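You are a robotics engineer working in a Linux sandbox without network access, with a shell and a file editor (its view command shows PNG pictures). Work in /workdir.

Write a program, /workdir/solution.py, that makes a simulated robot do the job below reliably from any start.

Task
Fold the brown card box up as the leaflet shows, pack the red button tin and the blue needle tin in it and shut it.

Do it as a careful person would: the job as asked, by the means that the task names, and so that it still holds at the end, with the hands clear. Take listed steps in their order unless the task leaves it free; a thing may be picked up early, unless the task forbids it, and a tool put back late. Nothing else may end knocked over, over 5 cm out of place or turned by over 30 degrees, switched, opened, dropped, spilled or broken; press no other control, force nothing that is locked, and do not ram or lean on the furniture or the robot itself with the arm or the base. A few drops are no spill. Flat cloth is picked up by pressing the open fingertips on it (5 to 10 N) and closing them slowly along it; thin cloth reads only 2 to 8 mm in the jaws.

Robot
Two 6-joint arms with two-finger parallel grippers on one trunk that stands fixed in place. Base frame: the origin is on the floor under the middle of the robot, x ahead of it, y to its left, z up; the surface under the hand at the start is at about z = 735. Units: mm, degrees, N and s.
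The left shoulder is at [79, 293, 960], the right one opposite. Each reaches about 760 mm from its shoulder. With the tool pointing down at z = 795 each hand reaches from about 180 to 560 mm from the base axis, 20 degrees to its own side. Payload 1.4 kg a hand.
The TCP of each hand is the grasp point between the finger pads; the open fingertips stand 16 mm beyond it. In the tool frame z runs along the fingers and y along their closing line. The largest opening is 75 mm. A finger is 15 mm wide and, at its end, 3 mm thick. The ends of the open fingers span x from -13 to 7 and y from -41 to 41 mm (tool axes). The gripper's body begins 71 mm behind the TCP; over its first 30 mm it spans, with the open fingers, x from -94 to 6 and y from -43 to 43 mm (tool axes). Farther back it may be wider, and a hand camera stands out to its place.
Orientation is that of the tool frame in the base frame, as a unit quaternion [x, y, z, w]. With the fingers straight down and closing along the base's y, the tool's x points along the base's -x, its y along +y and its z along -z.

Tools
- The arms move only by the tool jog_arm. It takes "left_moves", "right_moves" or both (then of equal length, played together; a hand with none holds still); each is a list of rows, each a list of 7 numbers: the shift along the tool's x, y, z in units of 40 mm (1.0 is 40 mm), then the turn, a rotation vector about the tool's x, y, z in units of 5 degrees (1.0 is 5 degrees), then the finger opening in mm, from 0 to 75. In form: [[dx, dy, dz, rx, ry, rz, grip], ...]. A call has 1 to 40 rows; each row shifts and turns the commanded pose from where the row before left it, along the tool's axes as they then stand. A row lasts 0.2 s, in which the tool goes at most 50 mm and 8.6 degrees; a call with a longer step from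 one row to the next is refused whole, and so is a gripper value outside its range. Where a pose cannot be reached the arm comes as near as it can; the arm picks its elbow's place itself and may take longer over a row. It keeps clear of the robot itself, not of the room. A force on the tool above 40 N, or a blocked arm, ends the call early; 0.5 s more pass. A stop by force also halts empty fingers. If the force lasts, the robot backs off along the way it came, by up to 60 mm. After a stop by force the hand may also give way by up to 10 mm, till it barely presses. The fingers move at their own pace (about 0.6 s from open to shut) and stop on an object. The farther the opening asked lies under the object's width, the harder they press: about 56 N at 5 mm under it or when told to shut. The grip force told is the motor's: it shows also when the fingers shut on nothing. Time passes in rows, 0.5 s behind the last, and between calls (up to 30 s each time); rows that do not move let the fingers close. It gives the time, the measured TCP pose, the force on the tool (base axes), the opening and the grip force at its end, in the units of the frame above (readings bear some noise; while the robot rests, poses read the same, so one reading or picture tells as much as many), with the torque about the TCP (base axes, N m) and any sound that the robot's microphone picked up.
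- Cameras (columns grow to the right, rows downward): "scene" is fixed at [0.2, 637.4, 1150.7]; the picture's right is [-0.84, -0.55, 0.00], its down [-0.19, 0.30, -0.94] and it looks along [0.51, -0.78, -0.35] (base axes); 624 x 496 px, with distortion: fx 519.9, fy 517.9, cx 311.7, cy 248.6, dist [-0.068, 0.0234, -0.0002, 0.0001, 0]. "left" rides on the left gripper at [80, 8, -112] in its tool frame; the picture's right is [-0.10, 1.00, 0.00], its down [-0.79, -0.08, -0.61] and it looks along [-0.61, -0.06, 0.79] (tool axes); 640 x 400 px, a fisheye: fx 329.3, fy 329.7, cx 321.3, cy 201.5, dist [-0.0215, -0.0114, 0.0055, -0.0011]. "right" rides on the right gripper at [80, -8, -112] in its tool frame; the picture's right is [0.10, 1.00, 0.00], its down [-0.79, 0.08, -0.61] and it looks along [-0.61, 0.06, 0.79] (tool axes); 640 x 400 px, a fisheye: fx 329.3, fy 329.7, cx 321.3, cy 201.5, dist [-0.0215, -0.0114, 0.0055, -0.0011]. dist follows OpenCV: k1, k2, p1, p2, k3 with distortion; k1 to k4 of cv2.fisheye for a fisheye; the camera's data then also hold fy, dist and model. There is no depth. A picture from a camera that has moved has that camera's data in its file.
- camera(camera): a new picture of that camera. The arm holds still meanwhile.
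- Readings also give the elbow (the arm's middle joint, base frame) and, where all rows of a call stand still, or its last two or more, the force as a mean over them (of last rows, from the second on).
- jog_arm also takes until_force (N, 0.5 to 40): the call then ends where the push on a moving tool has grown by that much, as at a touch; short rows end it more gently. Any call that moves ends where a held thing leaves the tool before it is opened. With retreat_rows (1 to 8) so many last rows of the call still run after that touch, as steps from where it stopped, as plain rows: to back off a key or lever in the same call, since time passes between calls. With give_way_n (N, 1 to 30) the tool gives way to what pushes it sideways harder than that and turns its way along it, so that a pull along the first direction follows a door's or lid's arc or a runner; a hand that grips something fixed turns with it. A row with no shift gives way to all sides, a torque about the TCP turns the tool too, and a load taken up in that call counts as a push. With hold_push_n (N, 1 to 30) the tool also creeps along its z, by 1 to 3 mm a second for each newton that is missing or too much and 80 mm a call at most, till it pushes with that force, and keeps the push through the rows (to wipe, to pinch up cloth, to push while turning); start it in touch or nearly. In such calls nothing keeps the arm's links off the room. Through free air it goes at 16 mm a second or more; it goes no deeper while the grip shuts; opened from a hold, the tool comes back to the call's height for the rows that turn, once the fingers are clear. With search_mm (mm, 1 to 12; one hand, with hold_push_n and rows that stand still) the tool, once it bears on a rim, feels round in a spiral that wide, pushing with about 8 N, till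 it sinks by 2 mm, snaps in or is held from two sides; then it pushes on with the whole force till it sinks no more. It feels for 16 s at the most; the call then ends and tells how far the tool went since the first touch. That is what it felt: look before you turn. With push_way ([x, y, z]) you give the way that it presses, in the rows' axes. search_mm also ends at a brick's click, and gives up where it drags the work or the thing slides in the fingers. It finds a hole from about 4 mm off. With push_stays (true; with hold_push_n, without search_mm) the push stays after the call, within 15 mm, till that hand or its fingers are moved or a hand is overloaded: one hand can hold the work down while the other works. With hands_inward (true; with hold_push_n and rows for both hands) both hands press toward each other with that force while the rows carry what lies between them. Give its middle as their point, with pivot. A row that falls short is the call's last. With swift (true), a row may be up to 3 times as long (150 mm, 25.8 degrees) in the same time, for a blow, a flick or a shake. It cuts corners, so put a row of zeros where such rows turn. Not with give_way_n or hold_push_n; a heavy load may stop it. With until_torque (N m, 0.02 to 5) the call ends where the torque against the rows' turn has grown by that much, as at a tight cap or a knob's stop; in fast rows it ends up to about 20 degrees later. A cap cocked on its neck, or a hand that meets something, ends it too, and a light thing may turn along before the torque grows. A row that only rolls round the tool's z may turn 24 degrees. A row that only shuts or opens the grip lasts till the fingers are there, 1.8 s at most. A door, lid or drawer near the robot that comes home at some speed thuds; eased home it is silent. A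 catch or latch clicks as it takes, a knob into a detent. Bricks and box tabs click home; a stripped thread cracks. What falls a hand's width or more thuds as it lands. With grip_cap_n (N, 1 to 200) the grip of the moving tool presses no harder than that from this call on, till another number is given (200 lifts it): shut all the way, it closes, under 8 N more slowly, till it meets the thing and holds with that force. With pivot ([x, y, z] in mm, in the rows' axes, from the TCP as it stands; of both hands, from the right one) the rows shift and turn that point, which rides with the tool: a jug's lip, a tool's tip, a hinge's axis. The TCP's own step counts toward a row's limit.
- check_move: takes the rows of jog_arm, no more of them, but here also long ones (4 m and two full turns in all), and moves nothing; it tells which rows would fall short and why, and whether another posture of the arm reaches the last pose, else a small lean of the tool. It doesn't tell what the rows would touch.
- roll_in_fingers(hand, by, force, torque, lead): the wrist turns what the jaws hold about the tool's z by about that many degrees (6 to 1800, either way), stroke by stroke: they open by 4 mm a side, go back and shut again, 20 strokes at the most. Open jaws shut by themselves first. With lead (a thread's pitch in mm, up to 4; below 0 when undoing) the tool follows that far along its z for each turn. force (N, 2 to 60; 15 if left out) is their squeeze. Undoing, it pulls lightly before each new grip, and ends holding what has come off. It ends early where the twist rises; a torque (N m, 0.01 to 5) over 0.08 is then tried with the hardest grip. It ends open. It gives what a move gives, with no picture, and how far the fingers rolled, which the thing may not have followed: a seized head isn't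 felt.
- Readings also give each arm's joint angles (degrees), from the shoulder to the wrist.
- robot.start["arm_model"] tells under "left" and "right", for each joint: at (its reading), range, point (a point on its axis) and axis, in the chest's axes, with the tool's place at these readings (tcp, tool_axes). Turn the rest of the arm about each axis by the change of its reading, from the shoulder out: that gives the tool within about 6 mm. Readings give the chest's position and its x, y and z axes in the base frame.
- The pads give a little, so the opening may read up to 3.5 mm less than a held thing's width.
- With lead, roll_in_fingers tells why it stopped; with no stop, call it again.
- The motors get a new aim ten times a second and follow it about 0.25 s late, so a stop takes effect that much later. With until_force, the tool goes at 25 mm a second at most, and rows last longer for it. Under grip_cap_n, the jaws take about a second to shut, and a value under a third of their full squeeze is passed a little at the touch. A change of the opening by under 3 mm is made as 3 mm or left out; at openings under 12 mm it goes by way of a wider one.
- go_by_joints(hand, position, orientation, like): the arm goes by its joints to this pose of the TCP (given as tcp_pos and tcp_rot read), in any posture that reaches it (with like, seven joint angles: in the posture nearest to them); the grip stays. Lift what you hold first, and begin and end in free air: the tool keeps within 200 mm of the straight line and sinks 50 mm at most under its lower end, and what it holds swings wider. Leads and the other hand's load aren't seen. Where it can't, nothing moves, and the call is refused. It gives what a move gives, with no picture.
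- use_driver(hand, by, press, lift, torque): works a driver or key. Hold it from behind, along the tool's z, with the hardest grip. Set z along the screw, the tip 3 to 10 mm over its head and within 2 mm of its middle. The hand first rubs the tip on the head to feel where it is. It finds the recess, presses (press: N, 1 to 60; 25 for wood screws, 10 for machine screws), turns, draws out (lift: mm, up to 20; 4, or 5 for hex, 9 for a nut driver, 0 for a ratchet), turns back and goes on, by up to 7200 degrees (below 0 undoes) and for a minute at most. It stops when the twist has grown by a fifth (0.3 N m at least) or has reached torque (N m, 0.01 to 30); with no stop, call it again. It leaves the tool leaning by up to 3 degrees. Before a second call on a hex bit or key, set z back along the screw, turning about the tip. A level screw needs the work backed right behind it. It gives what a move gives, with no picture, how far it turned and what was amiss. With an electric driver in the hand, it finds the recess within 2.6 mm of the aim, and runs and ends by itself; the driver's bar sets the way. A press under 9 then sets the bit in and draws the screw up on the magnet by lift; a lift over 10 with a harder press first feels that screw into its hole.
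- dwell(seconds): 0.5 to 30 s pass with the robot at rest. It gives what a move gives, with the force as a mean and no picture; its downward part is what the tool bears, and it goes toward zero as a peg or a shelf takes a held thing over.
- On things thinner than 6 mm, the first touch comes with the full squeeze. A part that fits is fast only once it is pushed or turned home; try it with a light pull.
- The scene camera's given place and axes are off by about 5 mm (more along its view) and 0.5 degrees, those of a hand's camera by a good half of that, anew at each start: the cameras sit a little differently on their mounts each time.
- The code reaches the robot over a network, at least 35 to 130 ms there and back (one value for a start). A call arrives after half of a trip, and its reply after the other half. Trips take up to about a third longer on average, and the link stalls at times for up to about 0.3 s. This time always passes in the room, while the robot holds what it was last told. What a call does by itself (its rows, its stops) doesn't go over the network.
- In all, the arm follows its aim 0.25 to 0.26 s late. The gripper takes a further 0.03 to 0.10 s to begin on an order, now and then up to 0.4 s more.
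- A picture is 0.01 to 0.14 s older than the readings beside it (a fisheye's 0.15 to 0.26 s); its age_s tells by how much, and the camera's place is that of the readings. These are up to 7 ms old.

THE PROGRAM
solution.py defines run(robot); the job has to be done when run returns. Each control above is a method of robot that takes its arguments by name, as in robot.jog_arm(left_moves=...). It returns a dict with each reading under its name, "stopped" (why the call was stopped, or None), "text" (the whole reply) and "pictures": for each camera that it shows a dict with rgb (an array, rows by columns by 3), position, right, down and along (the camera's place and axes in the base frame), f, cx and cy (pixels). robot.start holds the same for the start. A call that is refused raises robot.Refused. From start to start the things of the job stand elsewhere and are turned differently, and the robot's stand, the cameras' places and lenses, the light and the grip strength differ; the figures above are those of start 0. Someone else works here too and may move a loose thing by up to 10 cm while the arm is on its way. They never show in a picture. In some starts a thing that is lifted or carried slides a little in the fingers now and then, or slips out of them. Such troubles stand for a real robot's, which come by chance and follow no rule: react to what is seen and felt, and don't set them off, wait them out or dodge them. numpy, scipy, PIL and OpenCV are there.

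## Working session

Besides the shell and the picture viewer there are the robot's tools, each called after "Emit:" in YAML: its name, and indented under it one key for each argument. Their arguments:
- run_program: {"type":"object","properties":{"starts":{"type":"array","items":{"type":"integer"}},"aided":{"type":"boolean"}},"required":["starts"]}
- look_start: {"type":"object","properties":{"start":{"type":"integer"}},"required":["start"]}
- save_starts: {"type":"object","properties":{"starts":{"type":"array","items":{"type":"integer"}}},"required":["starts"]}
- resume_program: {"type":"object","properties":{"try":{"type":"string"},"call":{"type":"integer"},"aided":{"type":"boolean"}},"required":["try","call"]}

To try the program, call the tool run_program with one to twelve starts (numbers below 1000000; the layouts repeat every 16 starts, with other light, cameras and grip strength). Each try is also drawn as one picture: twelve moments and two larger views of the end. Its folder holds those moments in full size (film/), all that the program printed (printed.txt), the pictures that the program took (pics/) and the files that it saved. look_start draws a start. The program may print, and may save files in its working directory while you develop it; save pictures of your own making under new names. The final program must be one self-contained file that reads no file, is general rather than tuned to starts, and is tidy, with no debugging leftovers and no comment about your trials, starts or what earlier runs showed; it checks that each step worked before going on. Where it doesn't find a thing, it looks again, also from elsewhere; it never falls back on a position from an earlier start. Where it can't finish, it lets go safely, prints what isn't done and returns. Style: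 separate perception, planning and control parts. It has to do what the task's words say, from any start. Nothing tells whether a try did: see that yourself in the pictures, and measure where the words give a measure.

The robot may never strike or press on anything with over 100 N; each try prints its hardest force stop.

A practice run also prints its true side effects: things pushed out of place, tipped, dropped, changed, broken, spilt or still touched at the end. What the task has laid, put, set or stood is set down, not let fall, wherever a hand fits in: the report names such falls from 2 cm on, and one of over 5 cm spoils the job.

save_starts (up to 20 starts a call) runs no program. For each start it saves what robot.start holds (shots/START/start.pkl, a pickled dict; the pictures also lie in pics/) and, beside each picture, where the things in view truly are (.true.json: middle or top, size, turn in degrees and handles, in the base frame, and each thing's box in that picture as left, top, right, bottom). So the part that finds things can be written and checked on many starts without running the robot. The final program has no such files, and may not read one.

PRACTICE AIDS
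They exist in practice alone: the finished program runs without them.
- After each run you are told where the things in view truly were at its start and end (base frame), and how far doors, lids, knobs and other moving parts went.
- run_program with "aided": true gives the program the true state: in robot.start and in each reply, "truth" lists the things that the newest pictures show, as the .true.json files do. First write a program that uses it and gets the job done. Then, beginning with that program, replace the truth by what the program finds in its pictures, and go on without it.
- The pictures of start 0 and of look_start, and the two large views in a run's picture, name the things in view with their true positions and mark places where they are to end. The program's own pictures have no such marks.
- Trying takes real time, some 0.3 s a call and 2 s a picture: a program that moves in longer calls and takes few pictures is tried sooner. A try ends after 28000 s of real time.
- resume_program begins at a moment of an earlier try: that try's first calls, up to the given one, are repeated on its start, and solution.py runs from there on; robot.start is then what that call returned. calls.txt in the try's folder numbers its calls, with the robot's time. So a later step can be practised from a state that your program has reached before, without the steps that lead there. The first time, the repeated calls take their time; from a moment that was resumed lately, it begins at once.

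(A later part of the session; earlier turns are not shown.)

View /workdir/v/a.png

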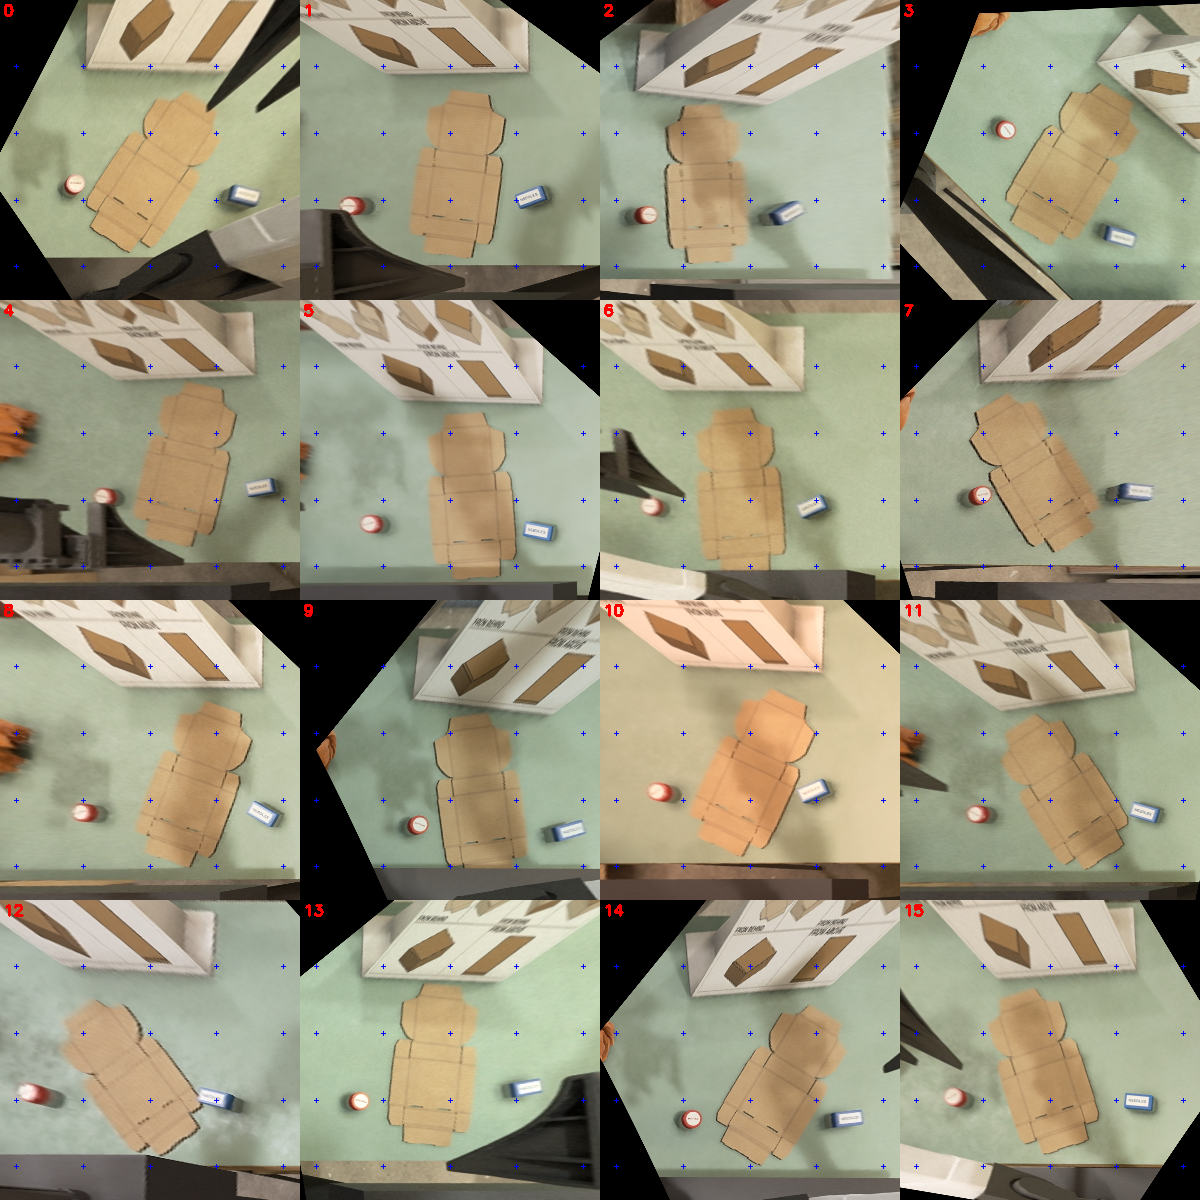

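```bash
cd /workdir && cat mk.sh out.sh && wc -l dev/*.py && cat dev/a_geom.py dev/b_box.py
```

```text
cd /workdir; cat dev/a_geom.py dev/b_box.py dev/c_see.py dev/d_cal.py dev/rig0.py dev/dbg.py dev/e_plan.py dev/f_ctl.py dev/g_job.py dev/h_dev.py dev/exp.py - > solution.py; python3 dev/dry.py
cd /workdir; d=$(ls -d runs/* | tail -1); echo $d; cat $d/out.txt;  ls $d/pics/*.png | xargs -n1 basename | tr '\n' ' '
  157 dev/a_geom.py
    1 dev/all.py
  103 dev/b_box.py
   32 dev/base0.py
  236 dev/c_see.py
   28 dev/clear.py
   75 dev/d_cal.py
   29 dev/dbg.py
   23 dev/dry.py
  281 dev/e_plan.py
   75 dev/exp.py
  132 dev/f_ctl.py
    4 dev/fake.py
   17 dev/fitv.py
  137 dev/g_job.py
   65 dev/h_dev.py
   13 dev/mont.py
   10 dev/ov.py
   56 dev/pre.py
   34 dev/rect0.py
   18 dev/rig0.py
   21 dev/t1.py
   19 dev/t10.py
   17 dev/t11.py
   18 dev/t2.py
   22 dev/t3.py
   24 dev/t4.py
   12 dev/t5.py
   19 dev/t6.py
   14 dev/t7.py
   11 dev/t8.py
   16 dev/t9.py
   10 dev/t_kin.py
 1729 total
from itertools import product

import cv2
import numpy as np
from scipy.optimize import least_squares
from scipy.spatial.transform import Rotation

# ---------------------------------------------------------------------------
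# Geometry: poses are 4 x 4 matrices, lengths are mm, angles are degrees.
# ---------------------------------------------------------------------------

HANDS = ("left", "right")
SIGN = {"left": 1, "right": -1}
OTHER = {"left": "right", "right": "left"}
EX, EY, EZ = np.eye(3)


def vec(*values):
    return np.array(values, float)


def unit(v):
    v = np.asarray(v, float)
    return v / np.maximum(np.linalg.norm(v, axis=-1, keepdims=True), 1e-9)


def sin(angle):
    return np.sin(np.radians(angle))


def cos(angle):
    return np.cos(np.radians(angle))


def atan2(y, x):
    return np.degrees(np.arctan2(y, x))


def wrap(angle, period=360.0):
    return (angle + period / 2) % period - period / 2


def turn(rotvec):
    return cv2.Rodrigues(np.radians(np.asarray(rotvec, float)))[0]


def turn_of(matrix):
    return np.degrees(Rotation.from_matrix(matrix[:3, :3]).as_rotvec())


def pose(place=(0, 0, 0), axes=None):
    result = np.eye(4)
    result[:3, 3] = place
    if axes is not None:
        result[:3, :3] = axes
    return result


def inverse(frame):
    return pose(-frame[:3, :3].T @ frame[:3, 3], frame[:3, :3].T)


def apply(frame, points):
    return np.asarray(points, float) @ frame[:3, :3].T + frame[:3, 3]


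def about(point, rotvec):
    """The motion that turns about a line through the point."""
    axes = turn(rotvec)
    return pose(point - axes @ point, axes)


def gap(a, b):
    """Shift and turn that lead from pose a to pose b, in the outer axes."""
    return b[:3, 3] - a[:3, 3], turn_of(b[:3, :3] @ a[:3, :3].T)


def blend(a, b, share):
    shift, rotvec = gap(a, b)
    return pose(a[:3, 3] + share * shift, turn(share * rotvec) @ a[:3, :3])


# ---------------------------------------------------------------------------
# Model of the arms
# ---------------------------------------------------------------------------

ARM_ROOT = {hand: vec(60, 300 * SIGN[hand], 960) for hand in HANDS}
SHOULDER_OUT, UPPER_ARM, FOREARM, FOREARM_BEND, WRIST_LINK = 20.0, 264.0, 252.24, 13.76, 74.0
WRIST_TO_TCP = vec(44, 0, 166.3)
JOINT_LOW = vec(-148, -88, 2, -88, 2, -118)
JOINT_HIGH = vec(173, 118, 175, 88, 178, 118)
JOINT_STIFFNESS = np.radians(1000 * vec(380, 450, 450, 14, 13, 13))  # N mm a degree


def arm_chain(hand, q):
    """Tool pose, and a point on and the direction of each joint's axis."""
    s = SIGN[hand]
    out = vec(cos(q[0]), -s * sin(q[0]), 0)
    across = vec(-out[1], out[0], 0)

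    def ray(elevation):
        return cos(elevation) * out + sin(elevation) * EZ

    shoulder = ARM_ROOT[hand] + SHOULDER_OUT * out
    elbow = shoulder + UPPER_ARM * ray(90 - q[1])
    knuckle = elbow + FOREARM * ray(90 - q[1] - q[2] + FOREARM_BEND)
    pitch = 90 - q[1] - q[2] - q[3]
    link, normal = ray(pitch), ray(pitch + 90)
    wrist = knuckle + WRIST_LINK * link
    axes = np.column_stack([-normal, across, link])
    axes = axes @ turn(-s * (q[4] - 90) * EX) @ turn(-s * q[5] * EZ)
    points = np.array([ARM_ROOT[hand], shoulder, elbow, knuckle, wrist, wrist])
    directions = np.array([-s * EZ, across, across, across, s * normal, -s * axes[:, 2]])
    return pose(wrist + axes @ WRIST_TO_TCP, axes), points, directions


def tool_pose(hand, q):
    return arm_chain(hand, q)[0]


def joints_for(hand, tool):
    """Elbow-up joint angles for a tool pose; the elbow's is negative beyond reach."""
    s = SIGN[hand]
    axes = tool[:3, :3]
    wrist = tool[:3, 3] - axes @ WRIST_TO_TCP - ARM_ROOT[hand]
    heading = atan2(wrist[1], wrist[0])
    out = vec(cos(heading), sin(heading), 0)
    across = vec(-out[1], out[0], 0)
    pitch = wrap(atan2(axes[2, 2], axes[:, 2] @ out) + 60) - 60
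    link = cos(pitch) * out + sin(pitch) * EZ
    normal = -sin(pitch) * out + cos(pitch) * EZ
    reach = wrist - WRIST_LINK * link - SHOULDER_OUT * out
    span = np.linalg.norm(reach)
    cosine = (span**2 - UPPER_ARM**2 - FOREARM**2) / (2 * UPPER_ARM * FOREARM)
    bend = np.degrees(np.arccos(np.clip(cosine, -1, 1)))
    lift = atan2(reach[2], reach @ out) + atan2(FOREARM * sin(bend), UPPER_ARM + FOREARM * cos(bend))
    sway = -np.degrees(np.arcsin(np.clip(axes[:, 2] @ across, -1, 1)))
    rest = (np.column_stack([-normal, across, link]) @ turn(sway * EX)).T @ axes
    q = vec(-s * heading, 90 - lift, bend + FOREARM_BEND, lift - bend - FOREARM_BEND - pitch,
            90 - s * sway, -s * atan2(rest[1, 0], rest[0, 0]))
    if cosine > 1:
        q[2] = UPPER_ARM + FOREARM - span
    return q


def joint_margin(hand, tool):
    """Degrees left to the nearest joint limit or to the stretched elbow."""
    q = joints_for(hand, tool)
    return min((q - JOINT_LOW).min(), (JOINT_HIGH - q).min(), (q[2] - FOREARM_BEND - 10) / 2)


def joint_strain(hand, tool, point, force):
    """How far the joints must be ordered beyond their place to exert a force at a point."""
    _, points, directions = arm_chain(hand, joints_for(hand, tool))
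    return np.cross(directions, point - points) @ force / JOINT_STIFFNESS


# ---------------------------------------------------------------------------
# Model of the box. Its frame lies in the middle of the floor panel, with x
# toward the lid, y toward the left side and z up.
# ---------------------------------------------------------------------------

CARD = 3.0
HALF = 76.5
WALL = 49.0
EAR_X = 73.2
LID_X = HALF + WALL
FLAP_X = 268.5
WING_Y = 71.4
TOP_X, INNER_X = -125.7, -132.7


class Panel:
    """A flat piece of the blank; its first edge is the crease to its parent."""

    def __init__(self, parent, outline):
        self.parent = parent
        self.outline = np.array(outline, float)
        a, b = self.outline[:2]
        self.pivot = np.append((a + b) / 2, 0)
        self.outward = np.append(unit([b[1] - a[1], a[0] - b[0]]), 0)
        if self.outward[:2] @ (self.outline.mean(0) - a) < 0:
            self.outward *= -1
        self.axis = np.cross(self.outward, EZ)


def make_panels():
    def both_halves(half):
        return [(half[0][0], -half[0][1])] + half + [(x, -y) for x, y in half[:0:-1]]

    panels = {
        "floor": Panel(None, both_halves([(-HALF, HALF), (HALF, HALF)])),
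        "front": Panel("floor", both_halves([(-HALF, 76.0), (TOP_X, 76.0)])),
        "top": Panel("front", both_halves([(TOP_X, 73.5), (INNER_X, 73.5)])),
        "inner": Panel("top", both_halves([(INNER_X, 73.5), (-177.8, 70.5), (-177.8, 59), (-180.7, 56.5),
                                           (-180.7, 25), (-177.8, 22.5)])),
        "back": Panel("floor", both_halves([(HALF, 76.0), (LID_X, 76.0)])),
        "lid": Panel("back", both_halves([(LID_X, WING_Y), (FLAP_X, WING_Y)])),
        "flap": Panel("lid", both_halves([(FLAP_X, 67), (306, 55)])),
    }
    for hand, s in SIGN.items():
        outlines = {
            "side": ("floor", [(-EAR_X, HALF), (EAR_X, HALF), (EAR_X, 125.5), (-EAR_X, 125.5)]),
            "front ear": (hand + " side", [(-EAR_X, 79.3), (-EAR_X, 123.5), (-112, 123.5), (-132, 113.4),
                                           (-132, 79.3)]),
            "back ear": (hand + " side", [(EAR_X, 79.3), (EAR_X, 123.5), (109, 123.5), (127.5, 113.6),
                                          (127.5, 79.3)]),
            "wing": ("lid", [(131, WING_Y), (259.5, WING_Y), (243.5, 112.4), (175, 112.4), (155, 101.8), (141, 91),
                             (133, 80)]),
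        }
        for name, (parent, outline) in outlines.items():
            panels[f"{hand} {name}"] = Panel(parent, [(x, s * y) for x, y in outline])
    return panels


PANELS = make_panels()


def panel_frames(folds):
    """For each panel, the motion from its flat place to its folded place."""
    frames = {"floor": np.eye(4)}
    for name, panel in PANELS.items():
        if panel.parent:
            frames[name] = frames[panel.parent] @ about(panel.pivot, folds.get(name, 0.0) * panel.axis)
    return frames


# ---------------------------------------------------------------------------
# Perception
# ---------------------------------------------------------------------------


class View:
    """A picture with its lens, and the camera's pose as the robot reads it."""

    def __init__(self, picture):
        self.rgb = np.asarray(picture["rgb"])
        self.fisheye = picture.get("model") == "fisheye"
        self.dist = np.append(picture.get("dist", []), np.zeros(5))[:5]
        self.focal = vec(picture["f"], picture.get("fy", picture["f"]))
        self.centre = vec(picture["cx"], picture["cy"])
        axes = np.column_stack([picture["right"], picture["down"], picture["along"]])
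        self.read_pose = pose(picture["position"], Rotation.from_matrix(axes).as_matrix())

    def project(self, camera, points):
        """Pixels of points, for a camera pose given in the points' frame."""
        p = (np.asarray(points, float) - camera[:3, 3]) @ camera[:3, :3]
        k = self.dist
        radius = np.maximum(np.hypot(p[..., 0], p[..., 1]), 1e-9)
        angle = np.minimum(np.arctan2(radius, p[..., 2]), 1.5)
        if self.fisheye:
            a2 = angle * angle
            size = angle * (1 + a2 * (k[0] + a2 * (k[1] + a2 * (k[2] + a2 * k[3]))))
        else:
            a2 = np.tan(angle) ** 2
            size = np.tan(angle) * (1 + a2 * (k[0] + a2 * (k[1] + a2 * k[4])))
            size = np.where(angle > 0.9, 9.0, size)
        return self.centre + self.focal * p[..., :2] * (size / radius)[..., None]
```

```bash
cd /workdir && cat dev/c_see.py dev/d_cal.py
```

```text
CAMERA_MOUNT = {
    "left": pose((81.7, 9.2, -110.8), Rotation.from_matrix(
        [[-0.0959, -0.7866, -0.6099], [0.9954, -0.0758, -0.0587], [0, -0.6128, 0.7903]]).as_matrix()),
    "right": pose((79.9, -9.3, -110.9), Rotation.from_matrix(
        [[0.0993, -0.7866, -0.6094], [0.9951, 0.0787, 0.0605], [0, -0.6124, 0.7905]]).as_matrix()),
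}


def hand_solids(opening):
    """Corner points of convex solids that cover the gripper, in tool axes."""
    finger = vec((4, 0, 16), (-5, 0, 16), (4, 3, 16), (-5, 3, 16), (7, 0, -62), (-62, 0, -62),
                 (7, 32, -62), (-40, 32, -62))
    solids = [(finger + opening / 2 * EY) * (1, s, 1) for s in (1, -1)]
    reach = max(43, opening / 2 + 32)
    solids.append(vec(*[(x, y, z) for x in (7, -94) for y in (-reach, reach) for z in (-62, -75)]))
    solids.append(vec(*[(x, y, z) for x in (7, -94) for y in (-45, 45) for z in (-75, -230)]))
    return solids


class EdgeMarks:
    """Points along the cut edges and the creases of the blank."""

    def __init__(self, spacing=5.0):
        rows = []
        for index, (name, panel) in enumerate(PANELS.items()):
            corners = panel.outline
            area = cv2.contourArea(corners.astype(np.float32), True)
            edges = [(a, b, np.sign(area), k == 0) for k, (a, b) in enumerate(zip(corners, np.roll(corners, -1, 0)))]
            if name == "floor":
                edges = []
                for s in (1, -1):
                    slot = vec((-71.7, 20.5), (-67, 20.5), (-67, 60), (-71.7, 60)) * (1, s)
                    edges += [(a, b, -s, False) for a, b in zip(slot, np.roll(slot, -1, 0))]
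            children = [child for child in PANELS.values() if child.parent == name]
            for a, b, side, crease in edges:
                along = unit(b - a)
                count = max(1, round(np.linalg.norm(b - a) / spacing))
                for share in (np.arange(count) + 0.5) / count:
                    point = np.append(a + share * (b - a), 0)
                    if not any(abs((point - c.pivot) @ c.outward) < 0.1 for c in children):
                        rows.append([index, crease, *point, *along, 0, side * along[1], -side * along[0], 0])
        rows = np.array(rows)
        self.panel, self.crease = rows[:, 0].astype(int), rows[:, 1] > 0
        self.point, self.along, self.outward = rows[:, 2:5], rows[:, 5:8], rows[:, 8:11]


MARKS = EdgeMarks()


def stacked_frames(folds):
    return np.array(list(panel_frames(folds).values()))


def carry(frames, points, shift=1.0):
    return np.einsum("nij,nj->ni", frames[:, :3, :3], points) + shift * frames[:, :3, 3]


def hidden_by_card(frames, eye, points, margin=2.0):
    """Which points lie behind some panel, seen from the eye."""
    hidden = np.zeros(len(points), bool)
    for frame, panel in zip(frames, PANELS.values()):
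        a, b = apply(inverse(frame), eye), apply(inverse(frame), points)
        crosses = (a[2] * b[:, 2] < 0) & (np.abs(b[:, 2]) > 0.3)
        hit = a + (b - a) * (a[2] / np.where(crosses, a[2] - b[:, 2], 1))[:, None]
        low, high = panel.outline.min(0) - margin, panel.outline.max(0) + margin
        hidden |= crosses & (hit[:, :2] > low).all(1) & (hit[:, :2] < high).all(1)
    return hidden


def sample(image, pixels):
    flat = np.asarray(pixels, np.float32).reshape(len(pixels), -1, 2)
    values = cv2.remap(image, flat[..., 0], flat[..., 1], cv2.INTER_LINEAR)
    return values.reshape(np.shape(pixels)[:-1] + image.shape[2:])


def tint(rgb):
    """Two log ratios of the colour channels, free of brightness."""
    logs = np.log(np.asarray(rgb, np.float32).clip(0) + 4)
    return np.stack([logs[..., 0] - logs[..., 1], logs[..., 1] - logs[..., 2]], -1)


def clear_mask(view, solids, grow=5):
    """Ones where the picture shows the room; the solids are in the camera's frame."""
    height, width = view.rgb.shape[:2]
    blocked = np.ones((height, width), np.uint8)
    blocked[1:-1, 1:-1] = 0
    if view.fisheye:
        rows, columns = np.indices(blocked.shape)
        blocked[np.hypot(columns - view.centre[0], rows - view.centre[1]) > view.focal[0]] = 1
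    for solid in solids:
        between = np.linspace(solid[:, None], solid[None], 5).reshape(-1, 3)
        between = between[between[:, 2] > 0.3 * np.linalg.norm(between, axis=1)]
        if len(between) > 2:
            pixels = view.project(np.eye(4), between).astype(np.int32)
            cv2.fillConvexPoly(blocked, cv2.convexHull(pixels), 1)
    return 1.0 - cv2.dilate(blocked, np.ones((2 * grow + 1,) * 2, np.uint8)).astype(np.float32)


class EdgeSearch:
    """Scores, across each visible edge of the model, where the picture shows that edge."""

    def __init__(self, view, camera, folds, reach):
        self.view = view
        frames = stacked_frames(folds)
        own = frames[MARKS.panel]
        eye = camera[:3, 3]
        sight = unit(eye - carry(own, MARKS.point))
        facing = (own[:, :3, 2] * sight).sum(1)
        flat = MARKS.point + np.outer(np.sign(facing), EZ) * CARD / 2
        bent = np.array([abs(folds.get(name, 0.0)) for name in PANELS])[MARKS.panel]
        inset = np.where(facing > 0, CARD / 2 * np.tan(np.radians(np.minimum(bent, 120)) / 2), 0)
        flat -= MARKS.outward * (MARKS.crease * inset)[:, None]
        points = carry(own, flat)
        outward = carry(own, MARKS.outward, 0)
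        pixel = view.project(camera, points)
        along = unit(view.project(camera, points + carry(own, MARKS.along, 0)) - pixel)
        normal = along[:, ::-1] * (1, -1)
        scale = ((view.project(camera, points + outward) - pixel) * normal).sum(1)
        normal *= np.sign(scale)[:, None]
        far_face = view.project(camera, carry(own, flat * (1, 1, -1)))
        band = np.maximum(((far_face - pixel) * normal).sum(1), 0) * ~MARKS.crease
        keep = (np.abs(facing) > 0.15) & (~MARKS.crease | (bent > 35)) & (sample(view.clear, pixel) > 0.99)
        keep &= ~hidden_by_card(frames, eye, points) & (MARKS.crease | ~self.in_slit(frames, points + 4 * outward, own))
        self.panel, self.flat, self.crease = MARKS.panel[keep], flat[keep], MARKS.crease[keep]
        self.pixel, self.normal = pixel[keep], normal[keep]
        self.offsets = np.arange(-reach, reach + 1.0)
        self.score = np.zeros((keep.sum(), len(self.offsets)))
        if keep.any():
            self.score = self.scores(along[keep], np.minimum(band[keep], 12), reach)
        self.place = self.peaks()

    @staticmethod
    def in_slit(frames, beyond, own):
        """Edges that have a panel lying flush right beside them."""
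        flush = np.zeros(len(beyond), bool)
        for frame, panel in zip(frames, PANELS.values()):
            p = apply(inverse(frame), beyond)
            hull = panel.outline
            inside = (p[:, :2] > hull.min(0)).all(1) & (p[:, :2] < hull.max(0)).all(1) & (np.abs(p[:, 2]) < 4)
            other = np.array([q is not panel for q in PANELS.values()])[MARKS.panel]
            flush |= inside & other & (np.abs(own[:, :3, 2] @ frame[:3, 2]) > 0.95)
        return flush

    def scores(self, along, band, reach):
        """Fits card face, dark cut face and background to the colours at each offset."""
        window = np.arange(-5.0, 18.0)
        steps = np.arange(-reach + window[0], reach + window[-1] + 1)
        line = self.pixel[:, None] + steps[None, :, None] * self.normal[:, None]
        image = self.view.rgb.astype(np.float32)
        colours = np.mean([sample(image, line + k * along[:, None]) for k in (-2, 0, 2)], 0)
        strips = np.lib.stride_tricks.sliding_window_view(colours, len(window), 1)
        face = np.tile(1 / (1 + np.exp(2.2 * window)), (len(band), 1))
        beyond = 1 / (1 + np.exp(2.2 * (band[:, None] - window)))
        weight = (window <= band[:, None] + 5) * np.minimum(1, 3 / np.maximum(band, 1e-3)[:, None] + face + beyond)
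        weight /= weight.sum(1, keepdims=True)
        basis = np.stack([face + 0.25 * (1 - face - beyond), beyond], 2)
        weighted = basis * weight[..., None]
        solver = weighted @ np.linalg.inv(basis.transpose(0, 2, 1) @ weighted)
        fitted = strips @ solver[:, None]
        mean = strips @ weight[:, None, :, None]
        misfit = strips - fitted @ basis.transpose(0, 2, 1)[:, None]
        contrast = vec((1, 1, 1), (6, -6, 0), (0, 3, -3)) / 3

        def power(values):
            return (((contrast @ values) ** 2).sum(2) * weight[:, None]).sum(2)

        gain = np.maximum(power(strips - mean) - 1.5 * power(misfit), 0)
        strength = np.sqrt(gain) / (mean[..., 0].mean(2) + 10)
        off_colour = (((tint(fitted[..., 0]) - self.view.card_tint) / (0.11, 0.22)) ** 2).sum(2)
        clear = sample(self.view.clear, self.pixel[:, None] + self.offsets[None, :, None] * self.normal[:, None])
        self.trust = np.exp(-0.5 * np.maximum(off_colour - 1, 0)) * clear
        return strength

    def peaks(self):
        """Keeps the local maxima of the scores and returns their places to a fraction of a pixel."""
        s = self.score
        if not len(s):
            return s
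        before, after = np.roll(s, 1, 1), np.roll(s, -1, 1)
        peak = (s > before) & (s >= after)
        peak[:, [0, -1]] = False
        place = self.offsets + 0.5 * (after - before) / np.maximum(2 * s - before - after, 1e-6) * peak
        self.score = peak * self.trust * s**2 / (s**2 + 0.07**2) * (s > 0.025)
        return place

    def predict(self, camera, frames):
        pixels = self.view.project(camera, carry(frames[self.panel], self.flat))
        return ((pixels - self.pixel) * self.normal).sum(1)

    def match(self, predicted, blur):
        """The likely offset of each edge near the predicted one, and how sure it is."""
        likely = self.score * np.exp(-0.5 * ((self.place - predicted[:, None]) / blur) ** 2)
        total = likely.sum(1)
        return (likely * self.place).sum(1) / (total + 1e-12), total / (total + 0.25)


def fit_edges(views, scene_for, spread, blurs, start=None):
    """Fits parameters to the edges in some views.

    scene_for(parameters) gives the cameras' poses in the box's frame and the
    folds. The prior is zero with the given spread, the search narrows through
    the blurs (pixels). Returns the parameters, the information that the
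    pictures give on them, and each view's search with the sureness of its edges.
    """
    spread = np.asarray(spread, float)
    prior = np.diag(spread**-2) if spread.ndim == 1 else np.linalg.inv(spread)
    x = np.zeros(len(prior)) if start is None else np.array(start, float)

    def predict(parameters):
        cameras, folds = scene_for(parameters)
        frames = stacked_frames(folds)
        return [s.predict(camera, frames) for s, camera in zip(searches, cameras)]

    for blur in blurs:
        cameras, folds = scene_for(x)
        searches = [EdgeSearch(v, camera, folds, int(3 * blur) + 3) for v, camera in zip(views, cameras)]
        origin, here = x.copy(), predict(x)
        slopes = [np.array(s).T for s in zip(*[[(b - a) / 0.05 for a, b in zip(here, predict(x + 0.05 * d))]
                                               for d in np.eye(len(x))])]
        for _ in range(6):
            information, pull = np.zeros_like(prior), -prior @ x
            for search, base, slope in zip(searches, here, slopes):
                predicted = base + slope @ (x - origin)
                found, search.sure = search.match(predicted, blur)
                search.miss = found - predicted
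                weight = search.sure * np.where(search.crease, 0.2, 1) / (1 + 0.4 * blur) ** 2
                information += slope.T @ (slope * weight[:, None])
                pull += slope.T @ (weight * search.miss)
            x = x + np.linalg.solve(information + prior, pull)
    return x, information, searches


def nudge(six):
    return pose(six[:3], turn(six[3:6]))


TIP_MARKS = vec((6.5, -39.3, 16), (6.5, 39.3, 16))


def find_fingertips(hand, views):
    """Pixels of the open fingers' tips, from views with different backgrounds."""
    view, mount = views[0], CAMERA_MOUNT[hand]
    grey = np.mean([v.rgb.mean(2) / v.rgb[100:250, 180:460].mean() for v in views], 0).astype(np.float32)
    grey = cv2.GaussianBlur(grey, (0, 0), 0.8)
    slope = np.dstack([cv2.Sobel(grey, cv2.CV_32F, 1, 0), cv2.Sobel(grey, cv2.CV_32F, 0, 1)])
    shifts = np.mgrid[-22:22.1:0.25, -22:22.1:0.25].reshape(2, -1).T
    found = []
    for mark, s in zip(TIP_MARKS, (-1, 1)):
        rim = vec((6.5, 42.8, 2), (6.5, 40.6, 16), (6.5, 37.9, 16), (-2, 37.7, 16)) * (1, s, 1)
        corners = view.project(mount, rim)
        total = 0
        for a, b in zip(corners, corners[1:]):
            normal = unit(b - a)[::-1] * (-s, s)
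            line = np.linspace(a, b, 10)[1:-1]
            total = total + np.sqrt(np.maximum(sample(slope, line[:, None] + shifts) @ normal, 0)).mean(0)
        found.append(view.project(mount, mark) + shifts[np.argmax(total)])
    return np.array(found)


class ArmModel:
    """What an arm's readings leave out: its joints' zero errors and its camera's seat."""

    def __init__(self, hand, errors=np.zeros(12)):
        self.hand = hand
        self.errors = errors
        self.mount = nudge(errors[6:]) @ CAMERA_MOUNT[hand]

    def true_pose(self, read):
        return tool_pose(self.hand, joints_for(self.hand, read) + self.errors[:6])

    def read_pose(self, true, strain=0.0):
        return tool_pose(self.hand, joints_for(self.hand, true) - self.errors[:6] + strain)


def table_pose(x, y, z, yaw):
    return pose((x, y, z), turn(yaw * EZ))


def yaw_of(frame):
    return atan2(frame[1, 0], frame[0, 0])


def calibrate(sightings, fingertips, box):
    """Arm models and the box's pose that explain the sightings of the flat blank.

    A sighting is (hand, read tool pose, tool pose in the box's frame for the
    nominal camera seat, information on the latter).
    """
    spread = np.r_[np.tile([1.5, 1, 1.5, 3, 3, 3, 2.5, 2.5, 2.5, 0.3, 0.3, 0.3], 2), 30, 30, 10, 10]
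    noise = np.diag([0.7, 0.7, 0.7, 0.2, 0.2, 0.2]) ** 2
    scales = [np.linalg.cholesky(np.linalg.inv(np.linalg.inv(s[3] + 1e-4 * np.eye(6)) + noise)).T
              for s in sightings]

    def unpack(x):
        return {h: ArmModel(h, x[12 * k:12 * k + 12]) for k, h in enumerate(HANDS)}, box @ table_pose(*x[24:])

    def misses(x):
        arms, frame = unpack(x)
        out = [x / spread]
        for (hand, read, seen, _), scale in zip(sightings, scales):
            arm = arms[hand]
            error = inverse(frame @ seen) @ arm.true_pose(read) @ nudge(arm.errors[6:])
            out.append(scale @ np.r_[error[:3, 3], turn_of(error)])
        for hand, (view, pixels) in fingertips.items():
            out.append((view.project(arms[hand].mount, TIP_MARKS) - pixels).ravel() / 0.3)
        return np.concatenate(out)

    x = least_squares(misses, np.zeros(len(spread)), loss="soft_l1", f_scale=2, x_scale=spread, ftol=1e-4).x
    return unpack(x)
```

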